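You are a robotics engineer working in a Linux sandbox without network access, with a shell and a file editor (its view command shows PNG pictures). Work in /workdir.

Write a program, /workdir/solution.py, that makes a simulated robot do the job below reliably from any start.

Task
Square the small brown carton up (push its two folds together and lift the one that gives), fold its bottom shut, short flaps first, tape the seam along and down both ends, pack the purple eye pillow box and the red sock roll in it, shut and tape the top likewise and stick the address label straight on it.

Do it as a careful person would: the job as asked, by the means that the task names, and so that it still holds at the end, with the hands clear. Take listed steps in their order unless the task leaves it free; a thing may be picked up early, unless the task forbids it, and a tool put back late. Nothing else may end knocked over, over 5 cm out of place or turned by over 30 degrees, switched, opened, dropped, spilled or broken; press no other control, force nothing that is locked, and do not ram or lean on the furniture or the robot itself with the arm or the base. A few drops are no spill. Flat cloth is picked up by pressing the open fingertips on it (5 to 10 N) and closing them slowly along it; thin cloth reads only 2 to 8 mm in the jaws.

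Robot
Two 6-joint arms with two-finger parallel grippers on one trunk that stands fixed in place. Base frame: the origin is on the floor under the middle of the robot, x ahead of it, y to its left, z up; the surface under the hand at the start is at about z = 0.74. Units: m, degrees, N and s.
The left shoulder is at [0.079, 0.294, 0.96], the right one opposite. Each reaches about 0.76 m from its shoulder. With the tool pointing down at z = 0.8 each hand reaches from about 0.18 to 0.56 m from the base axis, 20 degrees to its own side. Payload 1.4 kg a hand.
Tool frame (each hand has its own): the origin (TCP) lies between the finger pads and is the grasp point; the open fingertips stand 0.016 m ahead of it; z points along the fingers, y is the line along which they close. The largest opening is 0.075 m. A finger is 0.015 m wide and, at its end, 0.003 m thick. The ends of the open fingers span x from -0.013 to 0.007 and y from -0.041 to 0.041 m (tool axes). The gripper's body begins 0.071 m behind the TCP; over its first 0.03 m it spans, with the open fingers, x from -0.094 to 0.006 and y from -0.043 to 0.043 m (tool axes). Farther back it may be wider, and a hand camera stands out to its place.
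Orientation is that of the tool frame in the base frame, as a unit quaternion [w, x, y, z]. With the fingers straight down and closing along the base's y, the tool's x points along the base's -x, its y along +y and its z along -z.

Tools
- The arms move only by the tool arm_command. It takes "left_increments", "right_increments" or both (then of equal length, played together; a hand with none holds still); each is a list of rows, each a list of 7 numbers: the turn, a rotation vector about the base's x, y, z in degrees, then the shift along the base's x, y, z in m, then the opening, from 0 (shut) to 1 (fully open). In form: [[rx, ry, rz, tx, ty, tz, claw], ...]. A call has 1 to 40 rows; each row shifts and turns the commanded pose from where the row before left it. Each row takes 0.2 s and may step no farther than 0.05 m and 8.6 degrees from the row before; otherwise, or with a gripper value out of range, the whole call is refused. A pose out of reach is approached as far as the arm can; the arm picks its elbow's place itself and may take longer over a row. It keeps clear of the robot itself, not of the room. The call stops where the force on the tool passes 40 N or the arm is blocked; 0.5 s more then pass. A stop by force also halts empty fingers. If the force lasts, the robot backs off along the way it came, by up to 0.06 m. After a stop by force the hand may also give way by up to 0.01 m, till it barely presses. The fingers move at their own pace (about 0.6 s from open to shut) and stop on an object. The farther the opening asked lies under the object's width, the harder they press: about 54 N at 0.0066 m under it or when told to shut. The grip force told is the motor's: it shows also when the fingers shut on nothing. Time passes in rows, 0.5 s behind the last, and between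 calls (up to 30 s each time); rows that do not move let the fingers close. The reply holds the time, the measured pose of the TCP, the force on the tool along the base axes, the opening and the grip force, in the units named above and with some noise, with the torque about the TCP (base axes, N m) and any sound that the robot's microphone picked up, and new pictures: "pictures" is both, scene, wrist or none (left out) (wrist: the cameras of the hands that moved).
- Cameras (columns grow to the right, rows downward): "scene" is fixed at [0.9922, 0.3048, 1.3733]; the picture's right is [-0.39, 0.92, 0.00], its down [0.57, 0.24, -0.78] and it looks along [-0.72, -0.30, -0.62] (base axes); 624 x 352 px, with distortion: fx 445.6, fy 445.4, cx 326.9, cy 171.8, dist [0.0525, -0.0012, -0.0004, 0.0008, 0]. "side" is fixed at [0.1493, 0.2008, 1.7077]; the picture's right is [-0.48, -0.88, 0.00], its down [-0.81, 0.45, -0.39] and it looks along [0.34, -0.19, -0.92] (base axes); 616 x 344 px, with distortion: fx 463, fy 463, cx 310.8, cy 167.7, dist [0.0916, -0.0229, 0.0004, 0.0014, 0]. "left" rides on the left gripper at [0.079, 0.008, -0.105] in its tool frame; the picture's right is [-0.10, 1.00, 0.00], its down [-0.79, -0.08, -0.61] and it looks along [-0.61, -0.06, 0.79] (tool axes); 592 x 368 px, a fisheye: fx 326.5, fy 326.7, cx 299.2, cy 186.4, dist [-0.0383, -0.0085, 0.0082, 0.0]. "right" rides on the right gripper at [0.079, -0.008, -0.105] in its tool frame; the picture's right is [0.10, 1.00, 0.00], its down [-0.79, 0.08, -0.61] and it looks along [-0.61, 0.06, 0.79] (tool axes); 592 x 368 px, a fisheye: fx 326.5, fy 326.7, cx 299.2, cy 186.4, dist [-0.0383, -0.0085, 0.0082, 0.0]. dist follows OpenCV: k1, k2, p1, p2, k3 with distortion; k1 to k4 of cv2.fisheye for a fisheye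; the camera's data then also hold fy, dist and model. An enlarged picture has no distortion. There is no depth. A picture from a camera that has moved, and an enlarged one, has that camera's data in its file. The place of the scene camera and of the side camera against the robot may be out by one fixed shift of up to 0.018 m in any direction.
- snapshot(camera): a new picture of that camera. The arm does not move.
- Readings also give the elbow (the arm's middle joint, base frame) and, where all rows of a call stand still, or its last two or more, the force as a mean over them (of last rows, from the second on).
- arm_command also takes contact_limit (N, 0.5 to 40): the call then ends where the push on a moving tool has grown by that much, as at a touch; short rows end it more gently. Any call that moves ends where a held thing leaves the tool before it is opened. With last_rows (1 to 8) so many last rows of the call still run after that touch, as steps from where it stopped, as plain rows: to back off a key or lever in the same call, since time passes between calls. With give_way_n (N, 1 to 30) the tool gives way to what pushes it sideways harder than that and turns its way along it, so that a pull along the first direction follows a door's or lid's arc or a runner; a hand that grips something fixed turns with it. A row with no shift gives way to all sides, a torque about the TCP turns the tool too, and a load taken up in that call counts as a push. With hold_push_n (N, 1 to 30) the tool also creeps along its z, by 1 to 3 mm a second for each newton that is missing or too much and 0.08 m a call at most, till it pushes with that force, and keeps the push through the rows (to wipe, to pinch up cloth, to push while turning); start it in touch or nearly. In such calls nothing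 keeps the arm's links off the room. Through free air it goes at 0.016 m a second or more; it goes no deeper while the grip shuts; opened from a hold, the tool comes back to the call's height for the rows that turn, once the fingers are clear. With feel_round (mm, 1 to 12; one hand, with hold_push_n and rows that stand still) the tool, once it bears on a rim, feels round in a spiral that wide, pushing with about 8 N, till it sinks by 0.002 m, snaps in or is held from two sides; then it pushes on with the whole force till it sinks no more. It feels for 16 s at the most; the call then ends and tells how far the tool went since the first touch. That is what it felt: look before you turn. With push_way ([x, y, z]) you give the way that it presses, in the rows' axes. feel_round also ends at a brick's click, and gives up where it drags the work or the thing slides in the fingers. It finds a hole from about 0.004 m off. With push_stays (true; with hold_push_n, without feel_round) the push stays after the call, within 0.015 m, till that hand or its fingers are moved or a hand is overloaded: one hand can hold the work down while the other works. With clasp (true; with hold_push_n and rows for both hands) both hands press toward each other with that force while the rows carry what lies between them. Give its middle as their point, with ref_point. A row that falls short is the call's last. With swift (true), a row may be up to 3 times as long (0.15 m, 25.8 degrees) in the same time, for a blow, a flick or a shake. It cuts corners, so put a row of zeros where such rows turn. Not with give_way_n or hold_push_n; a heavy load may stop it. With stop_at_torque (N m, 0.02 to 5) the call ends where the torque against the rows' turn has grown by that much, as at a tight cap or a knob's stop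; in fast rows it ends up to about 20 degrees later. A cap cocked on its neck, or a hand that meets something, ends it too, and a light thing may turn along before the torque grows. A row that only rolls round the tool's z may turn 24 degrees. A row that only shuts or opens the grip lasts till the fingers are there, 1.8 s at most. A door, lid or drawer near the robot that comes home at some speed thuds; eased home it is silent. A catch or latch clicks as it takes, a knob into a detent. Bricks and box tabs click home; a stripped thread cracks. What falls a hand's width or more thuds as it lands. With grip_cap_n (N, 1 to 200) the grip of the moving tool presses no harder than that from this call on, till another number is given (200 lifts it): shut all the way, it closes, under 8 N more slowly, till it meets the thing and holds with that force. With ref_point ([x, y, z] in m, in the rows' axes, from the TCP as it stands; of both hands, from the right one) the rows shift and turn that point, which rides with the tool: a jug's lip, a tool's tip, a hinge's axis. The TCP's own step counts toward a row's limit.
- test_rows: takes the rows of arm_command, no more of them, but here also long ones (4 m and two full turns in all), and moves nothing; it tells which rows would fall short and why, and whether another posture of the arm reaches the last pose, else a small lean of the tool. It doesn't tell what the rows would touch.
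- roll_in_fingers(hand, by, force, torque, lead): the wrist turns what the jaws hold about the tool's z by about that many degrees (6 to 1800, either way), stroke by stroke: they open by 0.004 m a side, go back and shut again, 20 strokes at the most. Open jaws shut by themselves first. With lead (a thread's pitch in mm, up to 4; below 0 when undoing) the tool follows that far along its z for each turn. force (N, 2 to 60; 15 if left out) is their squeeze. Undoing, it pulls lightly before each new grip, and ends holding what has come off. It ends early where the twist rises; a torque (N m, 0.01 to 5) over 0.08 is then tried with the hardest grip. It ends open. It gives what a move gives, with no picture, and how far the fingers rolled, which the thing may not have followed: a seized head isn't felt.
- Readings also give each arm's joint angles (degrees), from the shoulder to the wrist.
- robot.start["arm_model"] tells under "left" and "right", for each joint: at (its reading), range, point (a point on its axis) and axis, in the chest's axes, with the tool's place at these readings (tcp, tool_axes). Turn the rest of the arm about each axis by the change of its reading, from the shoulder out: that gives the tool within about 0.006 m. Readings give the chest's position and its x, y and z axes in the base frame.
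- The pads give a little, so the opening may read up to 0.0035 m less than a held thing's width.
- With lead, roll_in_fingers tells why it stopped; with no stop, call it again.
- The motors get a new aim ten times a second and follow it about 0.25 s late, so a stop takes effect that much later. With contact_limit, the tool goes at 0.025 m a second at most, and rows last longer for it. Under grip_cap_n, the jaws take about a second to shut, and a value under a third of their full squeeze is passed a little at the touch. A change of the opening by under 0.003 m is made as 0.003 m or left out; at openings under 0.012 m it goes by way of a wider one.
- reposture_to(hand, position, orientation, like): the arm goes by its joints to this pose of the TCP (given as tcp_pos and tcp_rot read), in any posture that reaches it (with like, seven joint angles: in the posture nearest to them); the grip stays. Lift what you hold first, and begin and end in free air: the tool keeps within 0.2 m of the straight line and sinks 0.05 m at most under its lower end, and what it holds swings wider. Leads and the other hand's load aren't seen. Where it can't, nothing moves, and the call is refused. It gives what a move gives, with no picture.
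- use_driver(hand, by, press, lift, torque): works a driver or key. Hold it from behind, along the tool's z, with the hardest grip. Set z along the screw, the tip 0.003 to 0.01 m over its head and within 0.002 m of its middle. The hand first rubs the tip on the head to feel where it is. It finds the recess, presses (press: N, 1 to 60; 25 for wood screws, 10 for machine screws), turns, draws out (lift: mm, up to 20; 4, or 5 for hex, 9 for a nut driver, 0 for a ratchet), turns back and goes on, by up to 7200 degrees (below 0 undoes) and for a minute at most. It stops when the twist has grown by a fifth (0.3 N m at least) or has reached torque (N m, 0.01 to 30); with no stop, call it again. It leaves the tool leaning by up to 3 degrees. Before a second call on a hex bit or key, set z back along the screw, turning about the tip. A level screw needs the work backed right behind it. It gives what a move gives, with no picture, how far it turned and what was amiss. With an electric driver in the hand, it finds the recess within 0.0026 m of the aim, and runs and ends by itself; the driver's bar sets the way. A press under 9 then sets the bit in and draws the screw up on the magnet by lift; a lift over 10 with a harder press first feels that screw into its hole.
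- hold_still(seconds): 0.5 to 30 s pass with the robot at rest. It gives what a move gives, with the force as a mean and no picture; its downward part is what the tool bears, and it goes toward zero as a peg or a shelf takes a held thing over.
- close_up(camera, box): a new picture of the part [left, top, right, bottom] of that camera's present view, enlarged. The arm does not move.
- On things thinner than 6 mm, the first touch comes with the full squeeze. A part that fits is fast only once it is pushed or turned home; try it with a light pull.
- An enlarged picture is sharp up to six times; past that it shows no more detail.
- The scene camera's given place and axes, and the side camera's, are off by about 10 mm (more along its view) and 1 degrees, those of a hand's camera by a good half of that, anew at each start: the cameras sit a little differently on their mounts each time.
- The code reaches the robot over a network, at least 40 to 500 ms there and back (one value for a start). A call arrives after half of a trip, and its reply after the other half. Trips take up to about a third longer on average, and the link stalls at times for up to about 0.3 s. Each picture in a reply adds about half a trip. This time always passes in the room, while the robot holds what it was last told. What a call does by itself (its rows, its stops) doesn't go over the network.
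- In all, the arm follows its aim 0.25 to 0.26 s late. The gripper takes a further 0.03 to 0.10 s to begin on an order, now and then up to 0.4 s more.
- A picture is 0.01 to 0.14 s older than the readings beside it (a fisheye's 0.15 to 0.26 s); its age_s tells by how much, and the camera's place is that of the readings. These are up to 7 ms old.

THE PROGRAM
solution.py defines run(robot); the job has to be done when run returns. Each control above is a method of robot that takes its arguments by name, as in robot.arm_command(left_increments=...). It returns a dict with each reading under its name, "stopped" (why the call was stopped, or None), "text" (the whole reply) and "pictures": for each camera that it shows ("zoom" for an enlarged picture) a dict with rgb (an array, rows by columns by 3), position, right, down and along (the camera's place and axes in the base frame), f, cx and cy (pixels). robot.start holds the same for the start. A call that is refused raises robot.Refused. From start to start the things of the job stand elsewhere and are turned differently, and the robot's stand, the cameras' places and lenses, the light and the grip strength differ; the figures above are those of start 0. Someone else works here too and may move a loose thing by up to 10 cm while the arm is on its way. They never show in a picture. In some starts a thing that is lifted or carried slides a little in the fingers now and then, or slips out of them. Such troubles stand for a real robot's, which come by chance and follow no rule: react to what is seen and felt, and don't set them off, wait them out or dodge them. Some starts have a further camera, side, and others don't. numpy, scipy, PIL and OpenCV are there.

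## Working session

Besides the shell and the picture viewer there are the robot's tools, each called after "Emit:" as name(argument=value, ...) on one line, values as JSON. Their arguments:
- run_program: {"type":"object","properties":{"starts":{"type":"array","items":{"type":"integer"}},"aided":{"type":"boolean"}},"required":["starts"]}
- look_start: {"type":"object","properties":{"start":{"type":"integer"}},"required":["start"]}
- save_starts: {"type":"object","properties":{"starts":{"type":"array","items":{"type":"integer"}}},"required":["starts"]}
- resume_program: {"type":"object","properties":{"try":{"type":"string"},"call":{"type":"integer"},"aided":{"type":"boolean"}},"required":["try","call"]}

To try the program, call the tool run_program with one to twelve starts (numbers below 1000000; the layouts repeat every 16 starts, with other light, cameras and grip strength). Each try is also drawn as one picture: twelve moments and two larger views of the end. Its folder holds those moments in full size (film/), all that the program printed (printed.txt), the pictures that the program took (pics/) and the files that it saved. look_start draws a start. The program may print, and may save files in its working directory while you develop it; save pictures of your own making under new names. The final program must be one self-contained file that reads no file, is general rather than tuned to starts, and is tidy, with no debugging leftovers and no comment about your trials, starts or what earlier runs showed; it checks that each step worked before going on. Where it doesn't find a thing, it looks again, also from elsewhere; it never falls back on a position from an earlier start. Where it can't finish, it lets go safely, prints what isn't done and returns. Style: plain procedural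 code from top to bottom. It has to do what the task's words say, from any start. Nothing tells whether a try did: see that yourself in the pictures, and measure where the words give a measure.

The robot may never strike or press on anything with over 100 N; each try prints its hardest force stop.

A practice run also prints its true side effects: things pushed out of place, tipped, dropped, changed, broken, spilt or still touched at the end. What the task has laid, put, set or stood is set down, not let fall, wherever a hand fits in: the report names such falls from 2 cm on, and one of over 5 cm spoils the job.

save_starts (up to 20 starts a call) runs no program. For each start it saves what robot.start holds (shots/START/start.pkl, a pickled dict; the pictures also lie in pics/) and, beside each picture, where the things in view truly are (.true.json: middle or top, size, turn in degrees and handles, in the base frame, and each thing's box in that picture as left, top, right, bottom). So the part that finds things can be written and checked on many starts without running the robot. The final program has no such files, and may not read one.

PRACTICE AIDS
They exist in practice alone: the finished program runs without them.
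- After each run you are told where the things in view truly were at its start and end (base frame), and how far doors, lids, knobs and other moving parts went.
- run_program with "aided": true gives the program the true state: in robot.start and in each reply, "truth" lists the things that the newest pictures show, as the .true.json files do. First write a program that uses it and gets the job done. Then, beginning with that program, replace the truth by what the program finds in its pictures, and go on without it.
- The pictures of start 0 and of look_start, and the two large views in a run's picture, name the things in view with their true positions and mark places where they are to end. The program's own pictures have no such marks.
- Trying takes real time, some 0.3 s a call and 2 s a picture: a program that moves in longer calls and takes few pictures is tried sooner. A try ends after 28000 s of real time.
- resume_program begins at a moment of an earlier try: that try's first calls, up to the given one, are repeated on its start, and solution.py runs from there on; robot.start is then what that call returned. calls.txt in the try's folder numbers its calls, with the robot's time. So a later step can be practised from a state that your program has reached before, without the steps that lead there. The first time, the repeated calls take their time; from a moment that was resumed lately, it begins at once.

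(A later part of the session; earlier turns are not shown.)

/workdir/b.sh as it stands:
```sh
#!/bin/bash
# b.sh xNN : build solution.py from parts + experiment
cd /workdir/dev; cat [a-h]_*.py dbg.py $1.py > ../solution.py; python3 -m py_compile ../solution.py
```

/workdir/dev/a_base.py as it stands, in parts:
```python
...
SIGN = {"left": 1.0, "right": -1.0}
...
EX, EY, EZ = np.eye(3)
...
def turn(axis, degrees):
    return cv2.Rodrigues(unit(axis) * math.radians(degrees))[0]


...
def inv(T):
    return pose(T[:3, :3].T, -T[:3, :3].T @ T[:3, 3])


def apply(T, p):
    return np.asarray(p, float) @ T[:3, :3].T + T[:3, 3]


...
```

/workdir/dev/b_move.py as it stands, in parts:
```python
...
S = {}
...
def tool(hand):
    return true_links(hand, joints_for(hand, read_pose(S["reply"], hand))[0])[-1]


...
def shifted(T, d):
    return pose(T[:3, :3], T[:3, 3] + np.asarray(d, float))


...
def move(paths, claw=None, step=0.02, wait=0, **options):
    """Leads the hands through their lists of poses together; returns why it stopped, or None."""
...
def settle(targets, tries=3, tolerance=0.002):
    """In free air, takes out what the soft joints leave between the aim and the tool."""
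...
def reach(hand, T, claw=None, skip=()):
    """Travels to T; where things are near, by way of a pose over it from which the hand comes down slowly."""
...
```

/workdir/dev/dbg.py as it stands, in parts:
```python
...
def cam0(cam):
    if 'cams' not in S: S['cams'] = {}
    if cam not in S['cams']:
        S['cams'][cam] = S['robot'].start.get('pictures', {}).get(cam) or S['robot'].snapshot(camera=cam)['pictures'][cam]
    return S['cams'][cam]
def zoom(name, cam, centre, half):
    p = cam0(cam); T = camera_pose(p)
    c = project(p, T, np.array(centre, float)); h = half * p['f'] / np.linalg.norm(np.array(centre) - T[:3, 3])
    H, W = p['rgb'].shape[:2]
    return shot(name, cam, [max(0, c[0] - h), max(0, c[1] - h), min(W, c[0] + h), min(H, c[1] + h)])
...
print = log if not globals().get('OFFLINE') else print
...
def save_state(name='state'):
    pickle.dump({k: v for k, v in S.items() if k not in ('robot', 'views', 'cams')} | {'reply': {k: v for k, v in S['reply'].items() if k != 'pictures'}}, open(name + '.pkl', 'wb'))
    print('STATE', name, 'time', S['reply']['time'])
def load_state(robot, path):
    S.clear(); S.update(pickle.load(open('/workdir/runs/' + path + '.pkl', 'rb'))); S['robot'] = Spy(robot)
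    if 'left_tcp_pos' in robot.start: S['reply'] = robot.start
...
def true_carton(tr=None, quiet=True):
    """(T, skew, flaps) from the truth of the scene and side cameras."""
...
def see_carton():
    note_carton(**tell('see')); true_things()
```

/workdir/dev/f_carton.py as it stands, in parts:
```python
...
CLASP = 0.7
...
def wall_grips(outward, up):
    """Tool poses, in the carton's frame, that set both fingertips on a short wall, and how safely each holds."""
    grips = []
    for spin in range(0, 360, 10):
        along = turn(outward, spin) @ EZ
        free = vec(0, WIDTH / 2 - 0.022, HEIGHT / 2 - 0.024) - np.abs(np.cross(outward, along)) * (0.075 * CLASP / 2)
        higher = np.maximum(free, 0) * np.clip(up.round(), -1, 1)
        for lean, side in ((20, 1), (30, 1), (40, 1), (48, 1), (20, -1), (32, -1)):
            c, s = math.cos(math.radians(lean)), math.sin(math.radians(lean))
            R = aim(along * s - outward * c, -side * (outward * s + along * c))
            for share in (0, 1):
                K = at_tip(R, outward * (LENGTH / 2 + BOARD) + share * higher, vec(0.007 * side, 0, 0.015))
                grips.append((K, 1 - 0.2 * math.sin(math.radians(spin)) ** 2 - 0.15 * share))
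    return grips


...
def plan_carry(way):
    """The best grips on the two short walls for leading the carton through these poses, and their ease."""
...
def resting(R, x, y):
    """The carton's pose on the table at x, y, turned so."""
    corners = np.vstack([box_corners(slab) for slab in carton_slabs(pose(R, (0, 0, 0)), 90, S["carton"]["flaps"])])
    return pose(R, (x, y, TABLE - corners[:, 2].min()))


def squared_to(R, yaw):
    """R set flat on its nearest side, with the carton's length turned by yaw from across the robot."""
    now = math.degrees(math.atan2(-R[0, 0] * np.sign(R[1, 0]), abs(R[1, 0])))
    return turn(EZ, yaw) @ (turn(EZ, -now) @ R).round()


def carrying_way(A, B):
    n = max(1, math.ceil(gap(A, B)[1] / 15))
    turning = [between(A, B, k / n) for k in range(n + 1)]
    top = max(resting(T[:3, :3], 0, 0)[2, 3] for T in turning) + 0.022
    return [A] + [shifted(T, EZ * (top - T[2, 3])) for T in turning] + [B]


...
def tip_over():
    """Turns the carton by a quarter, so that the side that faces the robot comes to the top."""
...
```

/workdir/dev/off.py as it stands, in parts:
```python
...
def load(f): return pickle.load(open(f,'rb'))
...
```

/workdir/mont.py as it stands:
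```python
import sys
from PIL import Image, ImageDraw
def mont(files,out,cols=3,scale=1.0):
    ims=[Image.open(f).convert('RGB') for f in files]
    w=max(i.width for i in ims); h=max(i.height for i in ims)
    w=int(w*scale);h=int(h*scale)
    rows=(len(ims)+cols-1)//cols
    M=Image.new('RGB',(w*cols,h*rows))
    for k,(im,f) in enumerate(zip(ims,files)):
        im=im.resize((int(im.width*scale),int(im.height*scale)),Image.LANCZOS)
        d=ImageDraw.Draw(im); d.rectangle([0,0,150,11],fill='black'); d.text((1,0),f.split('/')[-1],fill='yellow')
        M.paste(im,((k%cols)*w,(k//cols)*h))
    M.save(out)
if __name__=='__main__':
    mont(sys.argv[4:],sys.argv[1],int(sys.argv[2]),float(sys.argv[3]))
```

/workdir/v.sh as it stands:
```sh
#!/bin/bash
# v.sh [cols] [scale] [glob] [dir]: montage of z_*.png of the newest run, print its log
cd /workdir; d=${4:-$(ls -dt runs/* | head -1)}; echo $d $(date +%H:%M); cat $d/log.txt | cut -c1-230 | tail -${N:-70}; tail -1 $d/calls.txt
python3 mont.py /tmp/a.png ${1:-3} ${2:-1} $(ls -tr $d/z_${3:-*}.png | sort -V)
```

```bash
cd /workdir; cat dev/e_cal.py; ls runs; cat shots/0/pics/*scene*.true.json | python3 -c "
import json,sys
d=json.load(sys.stdin)
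for t in (d if isinstance(d,list) else d.get('things',d)): print(json.dumps(t)[:330])
"
```

```text
# ---------------------------------------------------------------- pictures, and what the arms truly do

USUAL = np.r_[0, 0.8, 0, 0, 0, 0, 0, -1, np.zeros(10)]
SPREAD = np.r_[1.5, 1.5, 1.5, 3.5, 2, 2, 0.5, 0.4, 0.5, 10, 6, 6, 0.5, 0.5, 0.5, 5, 5, 15]
FINGERTIPS = np.array([(0.0054, -0.0397, 0.0142), (0.0054, 0.0397, 0.0142)])


def mount(hand, errors):
    """The hand camera's pose in the tool frame."""
    s = SIGN[hand]
    u, _, v = np.linalg.svd([[-0.0975 * s, -0.7868, -0.6094], [0.9952, -0.0773 * s, -0.0593 * s], [0, -0.6122, 0.7907]])
    return pose(u @ v, (0.079, 0.0078 * s, -0.105)) @ pose(rot(np.radians(errors[12:15])), errors[15:] / 1000)


def box_corners(slab):
    return apply(slab[0], np.array([(x, y, z) for x in (-1, 1) for y in (-1, 1) for z in (-1, 1)]) * slab[1])


def make_view(hand, pic, widths, other):
    """A hand camera's picture with its true pose, how much each pixel looks like card, and what the arms hide."""
    rgb = pic["rgb"]
    q = joints_for(hand, camera_pose(pic) @ inv(mount(hand, np.zeros(18))))[0]
    T = true_links(hand, q)[-1]
    C = T @ mount(hand, S["errors"][hand])
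    smooth = cv2.GaussianBlur(rgb, (0, 0), 1)
    view = dict(hand=hand, pic=pic, q=q, T=T, C=C, tint=tint(smooth), tone=np.log(rgb.astype(np.float32) + 25))
    parts = [apply(T, p) for p in gripper_parts(widths[hand])[:5]]
    parts += [apply(other[6], p) for p in gripper_parts(widths[OTHER[hand]])]
    parts += [box_corners((other[3] @ pose(np.eye(3), (0.04, 0, 0.02)), vec(0.075, 0.04, 0.06))),
              box_corners((other[2] @ pose(np.eye(3), (0.12, 0, 0.05)), vec(0.16, 0.04, 0.045)))]
    view["arms"] = hull_mask(pic, C, parts)
    view["hidden"] = grow(view["arms"], 20).astype(np.float32)
    if hand in S["brown"]:
        rate_card(view)
    return view


def rate_card(view):
    off = (view["tint"] - S["brown"][view["hand"]]) / (0.085, 0.13)
    view["like"] = np.exp(-0.5 * (off ** 2).sum(2)).astype(np.float32)
    grey = (view["like"] < 0.1) & (off[..., 0] > -5.5) & (off[..., 0] < 0) & (view["pic"]["rgb"].max(2) < 125)
    slack = 8 if S["errors"][view["hand"]][15:].any() else 22
    view["hidden"] = grow(grow(view["arms"], slack) & grey | (cv2.erode(view["arms"], np.ones((2 * slack, 2 * slack))) > 0), 3).astype(np.float32)


def look(hand):
    pic = S["robot"].snapshot(camera=hand)["pictures"][hand]
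    other = true_links(OTHER[hand], read_joints(S["reply"], OTHER[hand]))
    return make_view(hand, pic, {h: S["reply"][h + "_grip_width"] for h in SIGN}, other)


def level_map(view, image, z, cell=0.004):
    """The picture laid on a level plane, on a grid that starts at (0.1, -0.8); and where it shows anything."""
    x, y = np.meshgrid(np.arange(0.1, 0.9, cell), np.arange(-0.8, 0.8, cell), indexing="ij")
    points = np.stack([x, y, np.full_like(x, z)], -1)
    at = project(view["pic"], view["C"], points)
    shown = (at > 1).all(2) & (at < np.array(image.shape[1::-1]) - 2).all(2) & (sample(view["hidden"], at) < 0.5)
    return sample(image.astype(np.float32), at), shown


def best_rectangle(score, size, yaws, rim=0.03, cell=0.004):
    """Middle and turn of the rectangle that has the most score within and the least round it."""
    n = int((math.hypot(*size) / 2 + rim) / cell) + 1
    x, y = np.meshgrid(*[np.arange(-n, n + 1) * cell] * 2, indexing="ij")
    best = (-np.inf,)
    for yaw in yaws:
        c, s = math.cos(math.radians(yaw)), math.sin(math.radians(yaw))
        out = np.maximum(np.abs(c * x + s * y) - size[0] / 2, np.abs(c * y - s * x) - size[1] / 2)
        kernel = ((out < 0) * 2.0 - (out < rim)) / (out < 0).sum()
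        total = cv2.filter2D(score.astype(np.float32), -1, kernel.astype(np.float32), borderType=cv2.BORDER_CONSTANT)
        i, j = np.unravel_index(total.argmax(), total.shape)
        best = max(best, (total[i, j], 0.1 + i * cell, -0.8 + j * cell, yaw))
    return best


def flat_pose(x, y, yaw):
    """The frame of the flat carton whose outline has its middle at x, y."""
    R = turn(EZ, yaw) @ np.column_stack([EY, EZ, EX])
    return pose(R, vec(x, y, TABLE + BOARD + WIDTH / 2) + R[:, 0] * WIDTH / 2)


def green_of(view):
    t = view["tint"]
    return (t[..., 0] < S["brown"].get(view["hand"], (0.3,))[0] - 0.55) & (t[..., 1] < 0.05) & (view["pic"]["rgb"][..., 1] > 35)


def find_flat_carton(views):
    """Learns the card's colour from what lies on the green mat, and finds the flat carton roughly."""
    total, count = 0, 0
    for view in views:
        green, shown = level_map(view, green_of(view), TABLE)
        green = cv2.morphologyEx(((green > 0.5) & shown).astype(np.uint8), cv2.MORPH_OPEN, np.ones((2, 2)))
        green[:25], green[160:], green[:, :110], green[:, 300:] = 0, 0, 0, 0
        if green.sum() < 300:
            continue
        within = cv2.fillConvexPoly(np.zeros_like(green), cv2.convexHull(cv2.findNonZero(green)), 1) > 0
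        colour = level_map(view, view["tint"], TABLE)[0][within & shown & ~grow(green, 3)]
        S["brown"][view["hand"]] = np.median(colour[colour[:, 0] - colour[:, 1] > np.median(colour[:, 0] - colour[:, 1]) - 0.05], 0)
        rate_card(view)
        like, shown = level_map(view, view["like"] * (view["like"] > 0.4), TABLE + 0.01)
        total = total + np.where(grow(within, 16), like - 0.3, -0.1) * shown
        count = count + shown
    if len(S["brown"]) < 2:
        return None
    found = best_rectangle(total / np.maximum(count, 1), (HEIGHT + 2 * FLAP, LENGTH + WIDTH), range(-45, 46, 3))
    return found[1:] if found[0] > 0.25 else None


def find_mat(views):
    """The middle of the green mat that the work is done on."""
    total, count = 0, 0
    for view in views:
        green, shown = level_map(view, green_of(view), TABLE)
        shown &= level_map(view, view["like"], TABLE)[0] < 0.3
        total, count = total + (green - 0.4) * shown, count + shown
    return vec(*best_rectangle(total / np.maximum(count, 1), (0.32, 0.44), [0], 0.02)[1:3])


def see_fingertips(hand, views):
    """The open fingertips' pixels, from the mean of pictures with changing backgrounds."""
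    mean = np.mean([v["pic"]["rgb"][..., :2].mean(2) for v in views], 0).astype(np.float32)
    tips = []
    for u, v in project(views[0]["pic"], mount(hand, np.zeros(18)), FINGERTIPS).astype(int):
        window = mean[v - 55:v + 65, u - 55:u + 55]
        limit = (np.percentile(window[-25:], 15) + np.median(window[:55])) / 2
        dark = (cv2.resize(window, None, fx=4, fy=4, interpolation=cv2.INTER_CUBIC) < limit).astype(np.uint8)
        _, labels, boxes, _ = cv2.connectedComponentsWithStats(cv2.morphologyEx(dark, cv2.MORPH_OPEN, np.ones((5, 5))))
        k = np.bincount(labels[-1][labels[-1] > 0]).argmax()
        top = boxes[k, 1]
        tips.append((u - 55.5 + (np.flatnonzero(labels[top + 6] == k).mean() + 0.5) / 4, v - 55.5 + top / 4))
    return np.array(tips)


def camera_on(view, slabs, reaches):
    """Where the camera must be for the slabs to lie on the picture, and how firmly that is known."""
    def camera(x):
        return view["C"] @ pose(rot(x[:3]), x[3:])
    x, share = fit_edges([view], lambda x: (slabs, [camera(x)]), np.zeros(6), [0.06] * 3 + [0.015] * 3, reaches)
    C = camera(x)
    edges = find_edges(view, C, slabs, 3)
    if share < 0.5:
        return None
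    edges = {k: v[(edges["weight"] > 0) & (np.abs(edges["offset"]) < 1.5)] for k, v in edges.items()}
    r = edge_misses(view, C, slabs, edges)
    J = np.column_stack([(edge_misses(view, C @ pose(rot(d[:3]), d[3:]), slabs, edges) - r) / 1e-5 for d in np.eye(6) * 1e-5])
    doubt = np.linalg.inv(J.T @ J / 8 + np.eye(6)) + np.diag([0.002] * 3 + [0.0007] * 3) ** 2
    return C, np.linalg.cholesky(np.linalg.inv(doubt)).T


def solve_errors(views, tips, place, doubt=(0.03, 0.03, 5)):
    """Fits both arms' errors and the flat carton's place to the cameras' poses against the carton."""
    views = [v for v in views if v.get("against")]

    def misses(x):
        errors = {"left": USUAL + x[:18] * SPREAD, "right": USUAL + x[18:36] * SPREAD}
        carton = flat_pose(*(place + x[36:] * doubt))
        out = [x]
        for v in views:
            e = errors[v["hand"]]
            E = inv(carton @ v["against"][0]) @ true_links(v["hand"], v["q"], e)[-1] @ mount(v["hand"], e)
            r = v["against"][1] @ np.r_[unrot(E[:3, :3]), E[:3, 3]]
            out.append(r / (1 + r @ r / 30) ** 0.25)
        for h, (pic, pixels) in tips.items():
            out.append((project(pic, mount(h, errors[h]), FINGERTIPS) - pixels).ravel() / 0.7)
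        return np.concatenate(out)
    x = least_squares(misses, np.zeros(39), ftol=1e-4).x
    S["errors"] = {"left": USUAL + x[:18] * SPREAD, "right": USUAL + x[18:36] * SPREAD}
    S["goal"] = {h: tool(h) for h in SIGN}
    return place + x[36:] * doubt


def viewpoints(hand, target, count, chance):
    """Tool poses in widely differing postures whose camera has the target in the upper middle of its picture."""
    found = []
    while len(found) < 60:
        q = chance.uniform((-15, -25, 35, 0, 35, -105), (70, 65, 150, 82, 145, 105))
        T = links(hand, q)[-1]
        d = apply(inv(T @ mount(hand, np.zeros(18))), target)
        far = np.linalg.norm(d)
        if (0.29 < far < 0.42 and abs(d[0]) < 0.2 * far and -0.33 * far < d[1] < -0.12 * far and d[2] > 0
                and T[2, 3] > 0.88 and SIGN[hand] * T[1, 3] > -0.12 and clearance(hand, q) > 0.04):
            found.append(q)
    chosen = [joints(hand, S["goal"][hand])[0]]
    for _ in range(count):
        chosen.append(max(found, key=lambda q: min(np.linalg.norm((q - c) * (1, 1, 1, 1, 1, 0.4)) for c in chosen)))
    order = [chosen.pop(0)]
    while chosen:
        order.append(chosen.pop(int(np.argmin([np.abs((q - order[-1]) * (1, 1, 1, 1, 1, 0.6)).max() for q in chosen]))))
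    return order[1:]


def rest_pose(hand):
    return links(hand, vec(-25, -25, 125, 55, 90, 0))[-1]


def calibrate(given=None):
    """Looks at the flat carton from many postures to learn each arm's errors; returns the carton's place."""
    S["things"]["leaflet"] = [(pose(turn(EY, 18), (0.66, 0.02, 0.87)), vec(0.04, 0.35, 0.15))]
    S["things"]["clutter"] = [(pose(np.eye(3), (0.5, 0, TABLE)), vec(0.3, 0.8, 0.08))]
    views = []
    for hand, q in (("left", (25, -20, 110, 70, 95, 25)), ("right", (25, -20, 110, 70, 95, 25))):
        travel(hand, links(hand, vec(*q))[-1], 1.0)
    views = [look(hand) for hand in SIGN]
    place = find_flat_carton(views)
    if place is None:
        raise Trouble("the flat carton is not to be seen")
    place, doubt = np.array(place), (0.03, 0.03, 5)
    if given is not None:
        place, doubt = np.array(given), (0.0003, 0.0003, 0.3)
    chance, tips = np.random.default_rng(1), {}

    def measure(view, reaches):
        carton = flat_pose(*place)
        view["C"] = true_links(view["hand"], view["q"])[-1] @ mount(view["hand"], S["errors"][view["hand"]])
        seen = camera_on(view, carton_slabs(carton, 2, [0] * 8), reaches)
        view["against"] = seen and (inv(carton) @ seen[0], seen[1])

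    for view in views:
        measure(view, (48, 36, 24, 16, 10, 6, 4, 3))
    for hand in SIGN:
        travel(OTHER[hand], rest_pose(OTHER[hand]))
        for k, q in enumerate(viewpoints(hand, vec(*place[:2], TABLE), 7, chance)):
            if k in (0, 2, 4):
                place = solve_errors(views, tips, place, doubt)
            travel(hand, true_links(hand, q)[-1])
            views.append(look(hand))
            measure(views[-1], (40, 28, 16, 10, 6, 4, 3))
        own = [v for v in views if v["hand"] == hand]
        tips[hand] = own[0]["pic"], see_fingertips(hand, own)
    place = solve_errors(views, tips, place, doubt)
    for view in views:
        measure(view, (10, 6, 4, 3))
    place = solve_errors(views, tips, place, doubt)
    S["views"] = views
    for view in views:
        view["C"] = true_links(view["hand"], view["q"])[-1] @ mount(view["hand"], S["errors"][view["hand"]])
    S["mat"] = find_mat(views)
    note_carton(flat_pose(*place), 2, np.zeros(8))
    if min(sum(bool(v["against"]) for v in views if v["hand"] == h) for h in SIGN) < 5:
        raise Trouble("the hands' cameras do not show the carton well enough")
    return place
002_start4
003_start0
004_start0
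005_start0
006_start0
006_start16
006_start6
007_start0
008_start0
009_start0
010_start0
011_start0
012_start0
013_start0
014_start0
015_start0
016_start0
017_start0
018_start0
019_start0
020_start0
021_start0
022_start0
023_start0
024_start0
025_start0
026_start16
026_start2
026_start6
027_start0
028_start0
{"name": "small brown carton", "centre": [0.44, 0.015, 0.742], "size": [0.22, 0.101, 0.004], "yaw": -90.0, "tilt": 0, "foot_top_z": [0.74, 0.743], "box": [277, 219, 375, 259]}
{"name": "purple eye pillow box", "centre": [0.338, 0.28, 0.758], "size": [0.052, 0.125, 0.036], "yaw": -84.0, "tilt": 0, "foot_top_z": [0.74, 0.776], "box": [444, 189, 481, 250]}
{"name": "small brown carton inside", "top": [0.395, 0.015, 0.818], "size": [0.208, 0.138], "yaw": -90.0}
{"name": "red sock roll", "centre": [0.37, -0.32, 0.76], "size": [0.052, 0.116, 0.04], "yaw": -86.0, "tilt": 0, "foot_top_z": [0.74, 0.78], "box": [164, 136, 210, 174]}
{"name": "address label", "centre": [0.52, 0.305, 0.815], "size": [0.076, 0.114, 0.0], "yaw": -90.0, "tilt": 0, "foot_top_z": [0.814, 0.816], "box": [430, 242, 498, 316]}
{"name": "small brown carton back bottom flap", "centre": [0.351, -0.135, 0.751], "handles": [[0.321, -0.171, 0.751]], "moves": "turns", "axis": [0.0, -1.0, 0.0], "pivot": [0.389, -0.135, 0.751], "now": 0.0, "shut_open": [90.0, 0.0], "box": [213, 151, 318, 196]}
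{"name": "small brown carton back wall", "centre": [0.44, -0.135, 0.751], "moves": "turns", "axis": [-1.0, 0.0, 0.0], "pivot": [0.44, -0.245, 0.749], "now": 178.0, "shut_open": [90.0, 0.0], "box": [181, 170, 304, 231]}
{"name": "small brown carton front bottom flap", "centre": [0.351, 0.015, 0.742], "handles": [[0.321, 0.051, 0.742]], "moves": "turns", "axis": [0.0, 1.0, 0.0], "pivot": [0.389, 0.015, 0.742], "now": 0.0, "shut_open": [90.0, 0.0], "box": [303, 178, 384, 219]}
{"name": "small brown carton left bottom flap", "centre": [0.355, 0.05, 0.748], "handles": [[0.325, 0.026, 0.749]], "moves": "turns", "axis": [0.0, -1.0, 0.03], "pivot": [0.393, 0.05, 0.748], "now": 0.0, "shut_open": [90.0, 0.0], "box": [304, 176, 384, 219]}
{"name": "small brown carton left wall", "centre": [0.44, 0.05, 0.748], "moves": "turns", "axis": [-1.0, 0.0, 0.0], "pivot": [0.44, -0.025, 0.749], "now": 2.0, "shut_open": [90.0, 0.0], "box": [280, 197, 374, 256]}
{"name": "label feeder", "centre": [0.546, 0.305, 0.777], "size": [0.12, 0.118, 0.075], "yaw": -90.0, "tilt": 0, "foot_top_z": [0.74, 0.815], "box": [405, 250, 512, 355]}
{"name": "small brown carton back top flap", "centre": [0.529, -0.135, 0.751], "handles": [[0.559, -0.135, 0.751]], "moves": "turns", "axis": [0.0, 1.0, 0.0], "pivot": [0.491, -0.135, 0.751], "now": 0.0, "shut_open": [90.0, 0.0], "box": [156, 199, 278, 260]}
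{"name": "small brown carton right top flap", "centre": [0.525, -0.17, 0.744], "handles": [[0.555, -0.17, 0.744]], "moves": "turns", "axis": [0.0, -1.0, 0.03], "pivot": [0.487, -0.17, 0.744], "now": -0.0, "shut_open": [90.0, 0.0], "box": [178, 232, 225, 249]}
{"name": "small brown carton left top flap", "centre": [0.525, 0.05, 0.748], "handles": [[0.555, 0.05, 0.748]], "moves": "turns", "axis": [0.0, 1.0, -0.03], "pivot": [0.487, 0.05, 0.748], "now": 0.0, "shut_open": [90.0, 0.0], "box": [261, 228, 354, 288]}
{"name": "small brown carton front top flap", "centre": [0.529, 0.015, 0.742], "handles": [[0.559, 0.015, 0.742]], "moves": "turns", "axis": [0.0, -1.0, 0.0], "pivot": [0.491, 0.015, 0.742], "now": 0.0, "shut_open": [90.0, 0.0], "box": [225, 232, 353, 291]}
{"name": "red tape gun", "centre": [0.459, -0.448, 0.769], "size": [0.307, 0.125, 0.058], "yaw": 5.0, "tilt": 0, "foot_top_z": [0.74, 0.798], "handles": [[0.367, -0.473, 0.769]], "box": [25, 116, 153, 209]}
```

View /workdir/start0/pics/000_scene.png

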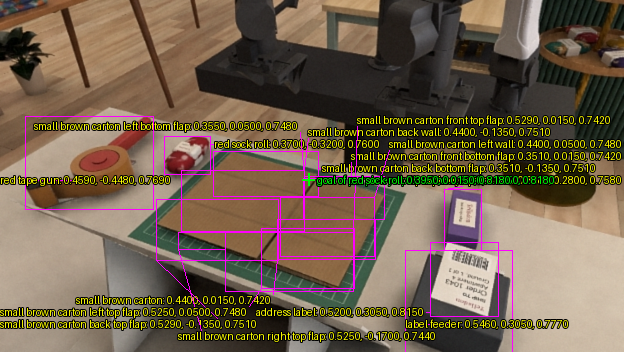

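View /workdir/start0/pics/000_side.png

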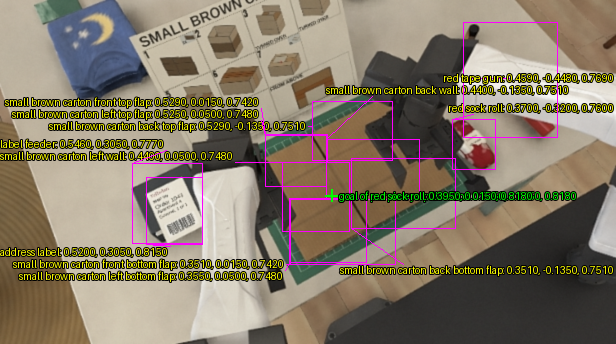

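```bash
cd /workdir; python3 - <<'E'
import re
s=open('dev/f_carton.py').read()
s=s.replace("for lean, side in ((20, 1), (30, 1), (40, 1), (48, 1), (20, -1), (32, -1)):","for lean, side in ((14, 1), (21, 1), (28, 1), (16, -1), (26, -1)):")
s=s.replace("1 - 0.2 * math.sin(math.radians(spin)) ** 2 - 0.15 * share))","1 - 0.2 * math.sin(math.radians(spin)) ** 2 - 0.15 * share - 0.3 * (side < 0)))")
open('dev/f_carton.py','w').write(s)
E
cat > dev/x16.py <<'E'
def run(robot):
    load_state(robot,'019_start0/state'); cam0('scene'); S['mat']=(0.44,-0.062); see_carton()
    t=time.time(); tip_over(); print(time.time()-t); save_state(); zoom(0,'scene',S['carton']['T'][:3,3],0.3)
E
./b.sh x16
```

```text
(no output)
```

Emit:
resume_program(try="019_start0", call=61, aided=true)

```text
start 0: the program ran to its end; ended at 162 s after 24 calls; force stops 0; side effects: mail carton back is still touched; picture: runs/029_start0/film.png
truly, at the start (base frame, m): small brown carton middle [0.44, 0.015, 0.742], turned -90.0 degrees; purple eye pillow box middle [0.338, 0.28, 0.758], turned -84.0 degrees; small brown carton inside top [0.395, 0.015, 0.818], turned -90.0 degrees; red sock roll middle [0.37, -0.32, 0.76], turned -86.0 degrees; address label middle [0.52, 0.305, 0.815], turned -90.0 degrees; small brown carton back bottom flap middle [0.351, -0.135, 0.751], turned to 0.0 degrees (shut 90.0, open 0.0); small brown carton back wall middle [0.44, -0.135, 0.751], turned to 178.0 degrees (shut 90.0, open 0.0); small brown carton front bottom flap middle [0.351, 0.015, 0.742], turned to 0.0 degrees (shut 90.0, open 0.0); small brown carton left bottom flap middle [0.355, 0.05, 0.748], turned to 0.0 degrees (shut 90.0, open 0.0); small brown carton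 left wall middle [0.44, 0.05, 0.748], turned to 2.0 degrees (shut 90.0, open 0.0); label feeder middle [0.546, 0.305, 0.777], turned -90.0 degrees; small brown carton back top flap middle [0.529, -0.135, 0.751], turned to 0.0 degrees (shut 90.0, open 0.0); small brown carton right top flap middle [0.525, -0.17, 0.744], turned to -0.0 degrees (shut 90.0, open 0.0); small brown carton left top flap middle [0.525, 0.05, 0.748], turned to 0.0 degrees (shut 90.0, open 0.0); small brown carton front top flap middle [0.529, 0.015, 0.742], turned to 0.0 degrees (shut 90.0, open 0.0); red tape gun middle [0.459, -0.448, 0.769], turned 5.0 degrees
truly, at the end (base frame, m): small brown carton middle [0.412, 0.007, 0.746], turned -98.0 degrees; purple eye pillow box middle [0.338, 0.28, 0.758], turned -84.0 degrees; red sock roll middle [0.37, -0.32, 0.76], turned -86.0 degrees; address label middle [0.52, 0.305, 0.815], turned -90.0 degrees; small brown carton back wall middle [0.417, -0.039, 0.892], turned to 107.5 degrees (shut 90.0, open 0.0); small brown carton left wall middle [0.43, 0.094, 0.82], turned to 72.5 degrees (shut 90.0, open 0.0); small brown carton right wall middle [0.399, -0.127, 0.818], turned to 72.5 degrees (shut 90.0, open 0.0); small brown carton left bottom flap middle [0.346, 0.106, 0.826], turned to 0.0 degrees (shut 90.0, open 0.0); small brown carton back top flap middle [0.505, -0.051, 0.885], turned to 0.2 degrees (shut 90.0, open 0.0); small brown carton right top flap middle [0.483, -0.138, 0.812], turned to 0.5 degrees (shut 90.0, open 0.0); small brown carton back bottom flap middle [0.329, -0.027, 0.899], turned to 0.1 degrees (shut 90.0, open 0.0); small brown carton left top flap middle [0.514, 0.082, 0.813], turned to 1.2 degrees (shut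 90.0, open 0.0); small brown carton right bottom flap middle [0.315, -0.115, 0.825], turned to 0.0 degrees (shut 90.0, open 0.0); label feeder middle [0.546, 0.305, 0.777], turned -90.0 degrees; small brown carton front bottom flap middle [0.324, 0.019, 0.753], turned to 0.9 degrees (shut 90.0, open 0.0); small brown carton front top flap middle [0.5, -0.005, 0.742], turned to 4.5 degrees (shut 90.0, open 0.0)
truly, parts that move: small brown carton back bottom flap turns from 90 (shut) to 0 (open) degrees: 0 at the start, 0 to 0.1 on the way, 0.1 at the end; small brown carton back wall turns from 90 (shut) to 0 (open) degrees: 178 at the start, 89.1 to 178 on the way, 107.5 at the end; small brown carton front bottom flap turns from 90 (shut) to 0 (open) degrees: 0 at the start, 0 to 0.9 on the way, 0.9 at the end; small brown carton left bottom flap turns from 90 (shut) to 0 (open) degrees: 0 at the start, 0 to 0 on the way, 0 at the end; small brown carton left wall turns from 90 (shut) to 0 (open) degrees: 2 at the start, 2 to 90.9 on the way, 72.5 at the end; small brown carton back top flap turns from 90 (shut) to 0 (open) degrees: 0 at the start, 0 to 0.2 on the way, 0.2 at the end; small brown carton right top flap turns from 90 (shut) to 0 (open) degrees: -0 at the start, -0 to 0.5 on the way, 0.5 at the end; small brown carton left top flap turns from 90 (shut) to 0 (open) degrees: 0 at the start, 0 to 1.3 on the way, 1.2 at the end
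```

```bash
cd /workdir; ./v.sh 1 1
```

```text
runs/029_start0 21:53
see t 129.7 at [0.435 0.021 0.819] x [ 0.01  1.   -0.  ] z [ 1.   -0.01 -0.  ] skew 90.5 [ 0. -0.  0. -0.  0.  1.  0. -0.]
here 0.1458261280222595
[[-1.01, 0.42, -0.12], [-0.9, 0.42, -0.09], [-0.29, 0.42, -0.06], [0.07, 0.42, -0.03], [0.07, 0.42, -0.0], [-1.01, 0.46, -0.12], [-0.11, 0.46, -0.09], [0.13, 0.46, -0.06], [0.18, 0.46, -0.03], [-0.36, 0.46, -0.0]]
tip 0.1458261280222595
clasp t 147.4 at [0.448 0.02  0.819] x [-0.02  1.   -0.  ] z [1.   0.02 0.  ] skew 90.2 [ 0. -0.  0. -0.  0.  1.  0. -0.]
     l [[111, 53, -11], [111, 4, -29]] err [ 7. 12. -0.] 3.0 F [-1.0, 9.1, 2.5]
     r [[-110, 6, -29], [-111, 52, -3]] err [ 12. -14.  -1.] 4.1 F [-0.8, -9.6, 2.1]
carried t 155.6 at [0.415 0.007 0.821] x [ 0.14  0.99 -0.  ] z [ 0.99 -0.14 -0.05] skew 90.2 [ 1.  0.  0.  0.  3.  1.  0. -0.]
     l [[113, 70, 8], [105, 85, -42]] err [-1. -2. -0.] 0.5 F [-1.7, 0.6, 2.5]
     r [[-79, 119, -4], [-72, 97, 43]] err [ 8.  5. 32.] 5.0 F [-0.6, -0.9, 6.6]
down t 158.1 at [0.416 0.006 0.821] x [ 0.14  0.99 -0.  ] z [ 0.99 -0.14 -0.06] skew 90.9 [ 1.  0.  0.  0.  3.  1.  0. -0.]
     l [[115, 69, 14], [107, 84, -37]] err [ 6. -1. 19.] 3.9 F [0.2, 1.3, 5.8]
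     r [[-79, 118, -4], [-70, 98, 43]] err [11.  6. 52.] 8.3 F [-3.6, -1.3, 13.7]
see t 161.2 at [0.418 0.006 0.822] x [0.14 0.99 0.  ] z [ 0.99 -0.14 -0.08] skew 72.5 [1. 0. 0. 0. 4. 1. 0. 0.]
30.04931139945984
STATE state time 161.2
85 162.0 s close_up
```

```bash
cd /workdir; cat runs/029_start0/calls.txt | tail -26; cat dev/x19.py dev/x20.py; cat runs/028_start0/log.txt | cut -c1-200 | tail -40
```

```text
60 129.5 s snapshot
61 129.7 s close_up
62 130.0 s snapshot
63 130.2 s snapshot
64 130.5 s snapshot
65 136.2 s arm_command
66 137.9 s arm_command
67 140.4 s arm_command
68 142.2 s arm_command
69 143.3 s arm_command
70 144.4 s arm_command
71 145.3 s arm_command
72 147.4 s arm_command
73 147.6 s snapshot
74 147.9 s snapshot
75 155.6 s arm_command
76 155.8 s snapshot
77 156.1 s snapshot
78 158.1 s arm_command
79 158.2 s snapshot
80 158.5 s snapshot
81 160.1 s arm_command
82 161.2 s arm_command
83 161.4 s snapshot
84 161.7 s snapshot
85 162.0 s close_up
def rel2(tag):
    c=true_carton(); T=c['T']; s=f"{tag} z {T[2,3]:.3f} pitch {math.degrees(math.asin(-T[2,2])):.0f} yaw {math.degrees(math.asin(-T[0,0])):.0f} roll {math.degrees(math.asin(T[2,0])):.0f} sk {c['skew']:.0f}"
    for h in SIGN:
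        M=inv(T)@tool(h); w=S['reply'][h+'_grip_width']/2
        s+=f" {h[0]} {(apply(M,[(0.007,-w,0.015),(0.007,w,0.015)])*1000).round(0).astype(int).ravel()} e{((tool(h)[:3,3]-S['goal'][h][:3,3])*1000).round(0).astype(int)} F{np.round(S['reply'][h+'_wrist_force']).astype(int)}"
    print(s); return T
def run(robot):
    load_state(robot,'025_start0/state'); G=dict(S['goal'])
    def at(i,z): return {h:shifted(G[h],(0,-SIGN[h]*(0.012+i),z)) for h in SIGN}
    for sq in (0.016,0.026):
        move(at(sq,0),step=0.006,wait=2); rel2(f'sq {sq}')
        for z in (-0.01,-0.02,-0.03):
            move(at(sq,z),step=0.005,wait=2); rel2(z)
        move(at(-0.012,-0.02),step=0.006); move(at(-0.012,0),step=0.006); settle(G)
    move(at(0.026,0),step=0.006,wait=2); rel2('sq')
    for z in (0.02,0.035):
        move(at(0.026,z),step=0.005); rel2(z)
    for k in range(3):
        robot.hold_still(seconds=6); rel2('wait')
    for z in (0.06,0.085):
        move(at(0.026,z),step=0.005); rel2(z)
    for k in range(3):
        robot.hold_still(seconds=6); rel2('wait')
def grip(hand,spin,lean,side,cant=0,y=0.025):
    outward=EX*SIGN[hand]; along=turn(outward,spin*SIGN[hand])@EZ; c,s=math.cos(math.radians(lean)),math.sin(math.radians(lean))
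    R=aim(along*s-outward*c,-side*(outward*s+along*c)); R=turn(along,cant)@R
    return at_tip(R,outward*(LENGTH/2+BOARD)+(0,y,0),vec(0.007*side,0,0.015))
def run(robot):
    load_state(robot,'025_start0/state'); G=dict(S['goal'])
    for h in SIGN: print(h,(inv(S['carton']['T'])@G[h])[:3,2])
    def at(i,z,y=0): return {h:shifted(G[h],(0,y-SIGN[h]*(0.012+i),z)) for h in SIGN}
    move(at(0.012,0),step=0.006); move(at(0.012,0,-0.055),step=0.006); move(at(-0.015,0,-0.055),step=0.006)
    for var in ((30,30,1,0,.7),(30,20,1,0,.7),(30,10,1,0,.7),(30,30,1,8,.7),(30,30,1,-8,.7),(30,30,1,0,0),(30,42,1,0,.7)):
        T=true_carton()['T']
        G={h:T@shifted(grip(h,*var[:4]),0.015*EX*SIGN[h]) for h in SIGN}
        if min(joints(h,G[h])[1] for h in SIGN)<5: print(var,'no'); continue
        move(G,{h:var[4] for h in SIGN},step=0.012); settle(G)
        move(at(0.022,0),step=0.006,wait=1); a={h:tool(h)[2,3] for h in SIGN}
        move(at(0.022,-0.02),step=0.005,wait=1)
        print(var,[(h,'slid %.0f'%((a[h]-tool(h)[2,3])*1000),np.round(S['reply'][h+'_wrist_force']).astype(int).tolist()) for h in SIGN])
        move(at(-0.015,-0.01),step=0.008)
left [-0.766  -0.2198  0.604 ]
right [ 0.866 -0.25   0.433]
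(30, 30, 1, 0, 0.7) [('left', 'slid 5', [-4, 8, 7]), ('right', 'slid 8', [-2, -8, 7])]
  ! 18 166.5 the left wrist leant on something, up to 6 N
(30, 20, 1, 0, 0.7) [('left', 'slid 2', [-3, 10, 8]), ('right', 'slid 6', [-2, -8, 7])]
  ! 19 168.2 the left wrist leant on something, up to 8 N
  ! 22 170.4 the left wrist leant on something, up to 14 N
  ! 27 176.6 stopped in row 4 (left hand): the force on the tool passed its limit at 42 N (the readings are from after the stop); the commanded pose is now the measured one
```

View /workdir/runs/029_start0/film.png

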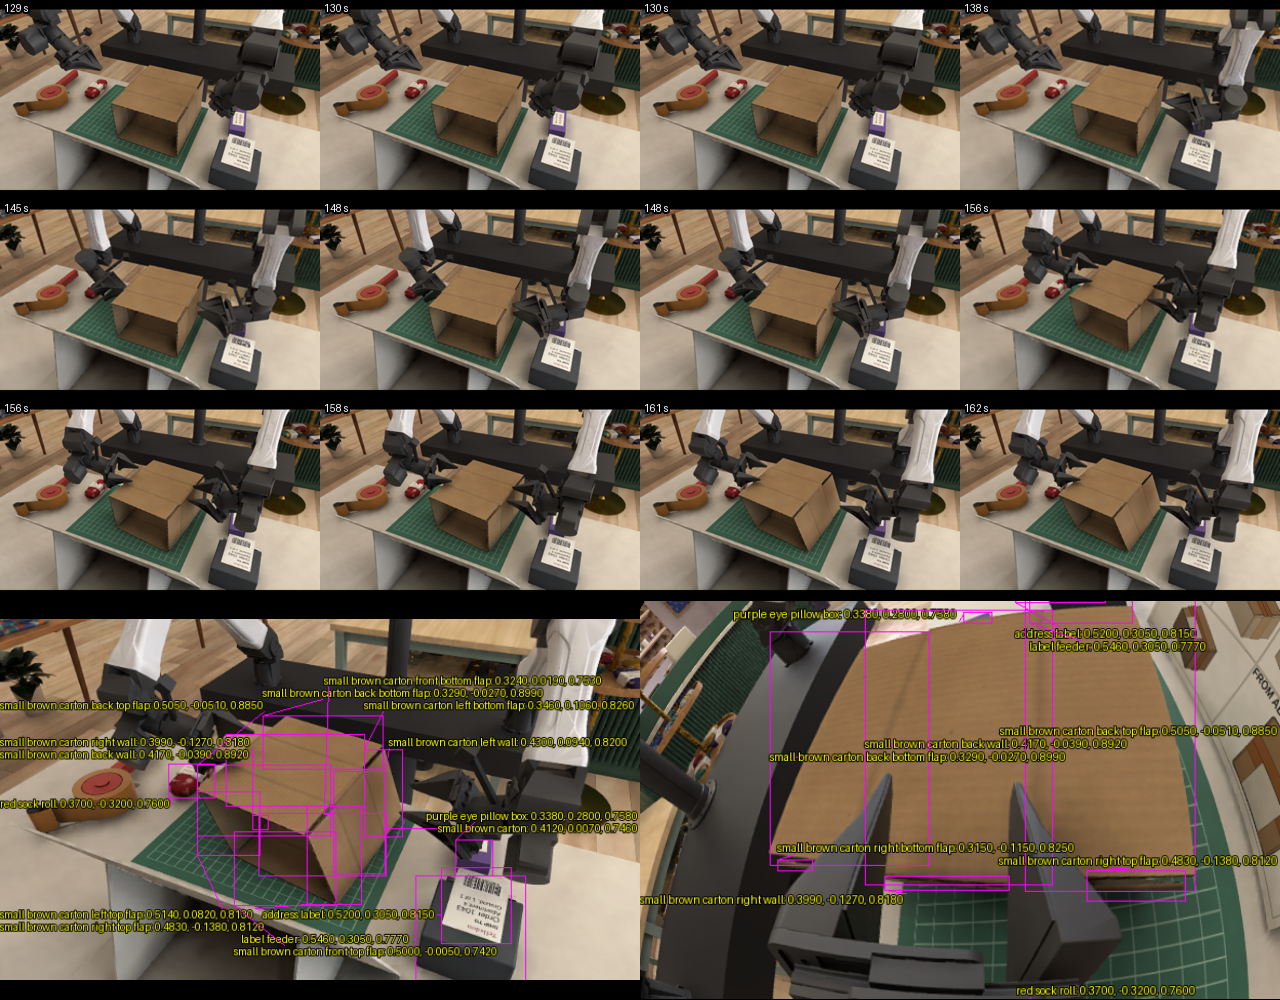

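```bash
cd /workdir; cat runs/027_start0/log.txt | cut -c1-200 | tail -22; cat >> dev/dbg.py <<'E'
def rel2(tag):
    c=true_carton(); T=c['T']; s=f"{tag} z {T[2,3]:.3f} pitch {math.degrees(math.asin(-T[2,2])):.0f} yaw {math.degrees(math.asin(-T[0,0])):.0f} roll {math.degrees(math.asin(T[2,0])):.0f} sk {c['skew']:.0f}"
    for h in SIGN:
        M=inv(T)@tool(h); w=S['reply'][h+'_grip_width']/2
        s+=f" {h[0]} {(apply(M,[(0.007,-w,0.015),(0.007,w,0.015)])*1000).round(0).astype(int).ravel()} ln{math.degrees(math.acos(abs(M[0,2]))):.0f} e{((tool(h)[:3,3]-S['goal'][h][:3,3])*1000).round(0).astype(int)} F{np.round(S['reply'][h+'_wrist_force']).astype(int)}"
    print(s); return T
E
cat > dev/x21.py <<'E'
def run(robot):
    load_state(robot,'019_start0/state'); cam0('scene'); S['mat']=(0.44,-0.062); see_carton()
    A=S['carton']['T']; R = turn(EY, 90) @ squared_to(A[:3, :3], 0)
    ends = [resting(R, max(S["mat"][0] - 0.05, A[0, 3] - back), A[1, 3]) for back in (0.02, 0.06)]
    rating,way,plan=max((plan_carry(carrying_way(A, B)) for B in ends), key=lambda p: p[0])
    squeeze=0.016
    def grips(T, out):
        return {hand: T @ shifted(K, out * outward) for hand, (K, outward) in plan.items()}
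    for h in SIGN: print(h, plan[h][0][:3].round(2).tolist())
    for hand, T in grips(way[0], 0.03).items():
        reach(hand, T, CLASP)
    move(grips(way[0], 0.012), step=0.012)
    settle(grips(way[0], 0.012)); S['way']=way; S['plan']=plan; save_state()
    move(grips(way[0], -squeeze), step=0.006, wait=2); rel2('clasp')
    for z in (0.01,0.02,0.03,0.04,0.05):
        move(grips(shifted(way[0],z*EZ), -squeeze), step=0.006); rel2(z)
    zoom(0,'scene',A[:3,3],0.22)
    for k,T in enumerate(way[1:5]):
        move(grips(T, -squeeze), step=0.01); rel2(f'way {k} {T[2,3]:.3f}')
E
./b.sh x21
```

```text
sq 0.016 z 0.819 pitch -0 yaw -1 roll -0 sk 91 l [112  53  -9 111   3 -26] e[13 16  0] F[-2  8  2] r [-110    7  -28 -110   53   -2] e[  9 -11   0] F[-1 -8  2]
-0.01 z 0.819 pitch 0 yaw -1 roll 0 sk 91 l [113  39 -11 111 -11 -29] e[13 16 -4] F[-1  7  3] r [-109    6  -28 -110   52   -3] e[ 10 -10   9] F[-2 -7  6]
-0.02 z 0.819 pitch -0 yaw -2 roll -0 sk 91 l [113  29 -12 112 -21 -30] e[14 17 -4] F[1 7 2] r [-109    1  -27 -110   48   -3] e[ 12 -10  14] F[-3 -6  6]
-0.03 z 0.819 pitch -0 yaw -2 roll 0 sk 92 l [113  19 -13 111 -31 -31] e[14 17 -4] F[0 9 4] r [-109   -6  -26 -110   41   -3] e[12 -9 17] F[-2 -9  8]
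sq 0.026 z 0.819 pitch 0 yaw -3 roll -0 sk 91 l [112  51 -23 110   1 -41] e[19 26 -1] F[ 0 11  0] r [-109    8  -42 -108   54  -16] e[  9 -18   1] F[  0 -11   1]
-0.01 z 0.819 pitch -0 yaw -3 roll -0 sk 91 l [112  43 -24 111  -7 -42] e[19 26  0] F[-1 11  3] r [-108    7  -43 -108   54  -18] e[  9 -17  10] F[ -2 -11   6]
-0.02 z 0.819 pitch -0 yaw -4 roll -0 sk 92 l [114  32 -26 112 -18 -43] e[20 28 -1] F[ 0 10  1] r [-107    7  -43 -107   53  -19] e[  9 -16  20] F[ -4 -11   6]
-0.03 z 0.818 pitch 0 yaw -4 roll -0 sk 93 l [114  22 -29 111 -28 -47] e[21 28 -1] F[1 9 3] r [-107    3  -42 -107   50  -19] e[ 10 -15  25] F[ -2 -11   8]
sq z 0.819 pitch -0 yaw -3 roll -0 sk 91 l [112  54 -37 111   4 -54] e[19 25  1] F[ 0 10  2] r [-108    8  -57 -108   53  -30] e[  9 -18   0] F[  0 -10   2]
0.02 z 0.825 pitch 0 yaw -2 roll -3 sk 87 l [102  71 -37 104  20 -54] e[20 25 -2] F[ 1 10 -4] r [-114    8  -57 -117   54  -30] e[ 11 -18  -6] F[ 2 -9 -4]
0.035 z 0.834 pitch -1 yaw -1 roll -8 sk 81 l [ 85  84 -34  92  34 -52] e[20 24 -2] F[ 0 10 -1] r [-123    7  -57 -130   52  -30] e[ 12 -17  -2] F[ 3 -8 -2]
wait z 0.835 pitch -1 yaw -1 roll -8 sk 81 l [ 85  84 -34  92  34 -52] e[20 24 -2] F[ 0 10 -1] r [-123    7  -57 -130   52  -30] e[ 12 -17  -2] F[ 3 -8 -2]
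wait z 0.835 pitch -1 yaw -1 roll -9 sk 81 l [ 85  84 -34  92  34 -52] e[20 24 -2] F[ 0 10 -1] r [-123    6  -57 -130   52  -31] e[ 12 -17  -2] F[ 3 -8 -2]
wait z 0.835 pitch -1 yaw -1 roll -9 sk 81 l [ 85  84 -34  92  34 -52] e[20 24 -2] F[ 0 10 -1] r [-123    6  -57 -130   51  -30] e[ 12 -17  -2] F[ 3 -8 -2]
0.06 z 0.854 pitch -1 yaw 0 roll -12 sk 76 l [ 73  81 -31  83  33 -51] e[ 15  22 -13] F[ 1  8 -6] r [-129    5  -57 -140   49  -30] e[ 13 -16  -1] F[ 1 -8 -2]
0.085 z 0.877 pitch -0 yaw 1 roll -12 sk 76 l [ 72  80 -31  82  32 -51] e[ 13  22 -15] F[ 1 10 -8] r [-130    5  -57 -141   49  -31] e[ 10 -17  -2] F[-1 -8 -2]
wait z 0.878 pitch -0 yaw 1 roll -12 sk 76 l [ 71  80 -31  82  32 -51] e[ 13  22 -15] F[ 1 10 -8] r [-131    4  -57 -142   48  -31] e[ 10 -17  -2] F[-1 -8 -2]
wait z 0.878 pitch -0 yaw 1 roll -12 sk 76 l [ 71  80 -31  82  32 -51] e[ 13  22 -15] F[ 1 10 -8] r [-130    3  -58 -142   47  -31] e[ 10 -17  -2] F[-1 -8 -2]
wait z 0.878 pitch -0 yaw 1 roll -12 sk 75 l [ 71  80 -31  82  32 -51] e[ 13  22 -15] F[ 1 10 -8] r [-131    3  -58 -142   47  -31] e[ 10 -17  -2] F[-1 -8 -2]
```

Emit:
resume_program(try="019_start0", call=61, aided=true)

```text
start 0: the program ran to its end; ended at 164 s after 42 calls; force stops 0; side effects: none; picture: runs/030_start0/film.png
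truly, at the start (base frame, m): small brown carton middle [0.44, 0.015, 0.742], turned -90.0 degrees; purple eye pillow box middle [0.338, 0.28, 0.758], turned -84.0 degrees; small brown carton inside top [0.395, 0.015, 0.818], turned -90.0 degrees; red sock roll middle [0.37, -0.32, 0.76], turned -86.0 degrees; address label middle [0.52, 0.305, 0.815], turned -90.0 degrees; small brown carton back bottom flap middle [0.351, -0.135, 0.751], turned to 0.0 degrees (shut 90.0, open 0.0); small brown carton back wall middle [0.44, -0.135, 0.751], turned to 178.0 degrees (shut 90.0, open 0.0); small brown carton front bottom flap middle [0.351, 0.015, 0.742], turned to 0.0 degrees (shut 90.0, open 0.0); small brown carton left bottom flap middle [0.355, 0.05, 0.748], turned to 0.0 degrees (shut 90.0, open 0.0); small brown carton left wall middle [0.44, 0.05, 0.748], turned to 2.0 degrees (shut 90.0, open 0.0); label feeder middle [0.546, 0.305, 0.777], turned -90.0 degrees; small brown carton back top flap middle [0.529, -0.135, 0.751], turned to 0.0 degrees (shut 90.0, open 0.0); small brown carton right top flap middle [0.525, -0.17, 0.744], turned to -0.0 degrees (shut 90.0, open 0.0); small brown carton left top flap middle [0.525, 0.05, 0.748], turned to 0.0 degrees (shut 90.0, open 0.0); small brown carton front top flap middle [0.529, 0.015, 0.742], turned to 0.0 degrees (shut 90.0, open 0.0); red tape gun middle [0.459, -0.448, 0.769], turned 5.0 degrees
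truly, at the end (base frame, m): small brown carton middle [0.43, 0.016, 0.742], turned -92.0 degrees; purple eye pillow box middle [0.338, 0.28, 0.758], turned -84.0 degrees; small brown carton inside top [0.385, 0.017, 0.818], turned -92.0 degrees; red sock roll middle [0.37, -0.32, 0.76], turned -86.0 degrees; address label middle [0.52, 0.305, 0.815], turned -90.0 degrees; small brown carton back wall middle [0.43, 0.014, 0.895], turned to 90.8 degrees (shut 90.0, open 0.0); small brown carton right wall middle [0.427, -0.096, 0.819], turned to 89.2 degrees (shut 90.0, open 0.0); small brown carton left wall middle [0.433, 0.127, 0.819], turned to 89.2 degrees (shut 90.0, open 0.0); small brown carton back bottom flap middle [0.341, 0.017, 0.895], turned to 0.2 degrees (shut 90.0, open 0.0); small brown carton back top flap middle [0.518, 0.012, 0.895], turned to 0.1 degrees (shut 90.0, open 0.0); small brown carton right bottom flap middle [0.342, -0.094, 0.818], turned to -0.0 degrees (shut 90.0, open 0.0); small brown carton left bottom flap middle [0.348, 0.129, 0.819], turned to 0.0 degrees (shut 90.0, open 0.0); small brown carton right top flap middle [0.512, -0.099, 0.818], turned to 0.0 degrees (shut 90.0, open 0.0); small brown carton left top flap middle [0.517, 0.124, 0.819], turned to 1.3 degrees (shut 90.0, open 0.0); small brown carton front bottom flap middle [0.341, 0.019, 0.742], turned to 0.6 degrees (shut 90.0, open 0.0); small brown carton front top flap middle [0.518, 0.014, 0.742], turned to 0.9 degrees (shut 90.0, open 0.0)
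truly, parts that move: small brown carton back bottom flap turns from 90 (shut) to 0 (open) degrees: 0 at the start, 0 to 0.2 on the way, 0.2 at the end; small brown carton back wall turns from 90 (shut) to 0 (open) degrees: 178 at the start, 87.9 to 178 on the way, 90.8 at the end; small brown carton front bottom flap turns from 90 (shut) to 0 (open) degrees: 0 at the start, 0 to 0.6 on the way, 0.6 at the end; small brown carton left bottom flap turns from 90 (shut) to 0 (open) degrees: 0 at the start, 0 to 0 on the way, 0 at the end; small brown carton left wall turns from 90 (shut) to 0 (open) degrees: 2 at the start, 2 to 92.2 on the way, 89.2 at the end; small brown carton back top flap turns from 90 (shut) to 0 (open) degrees: 0 at the start, 0 to 0.1 on the way, 0.1 at the end; small brown carton right top flap turns from 90 (shut) to 0 (open) degrees: -0 at the start, -0 to -0 on the way, 0 at the end; small brown carton left top flap turns from 90 (shut) to 0 (open) degrees: 0 at the start, 0 to 1.3 on the way, 1.3 at the end
```

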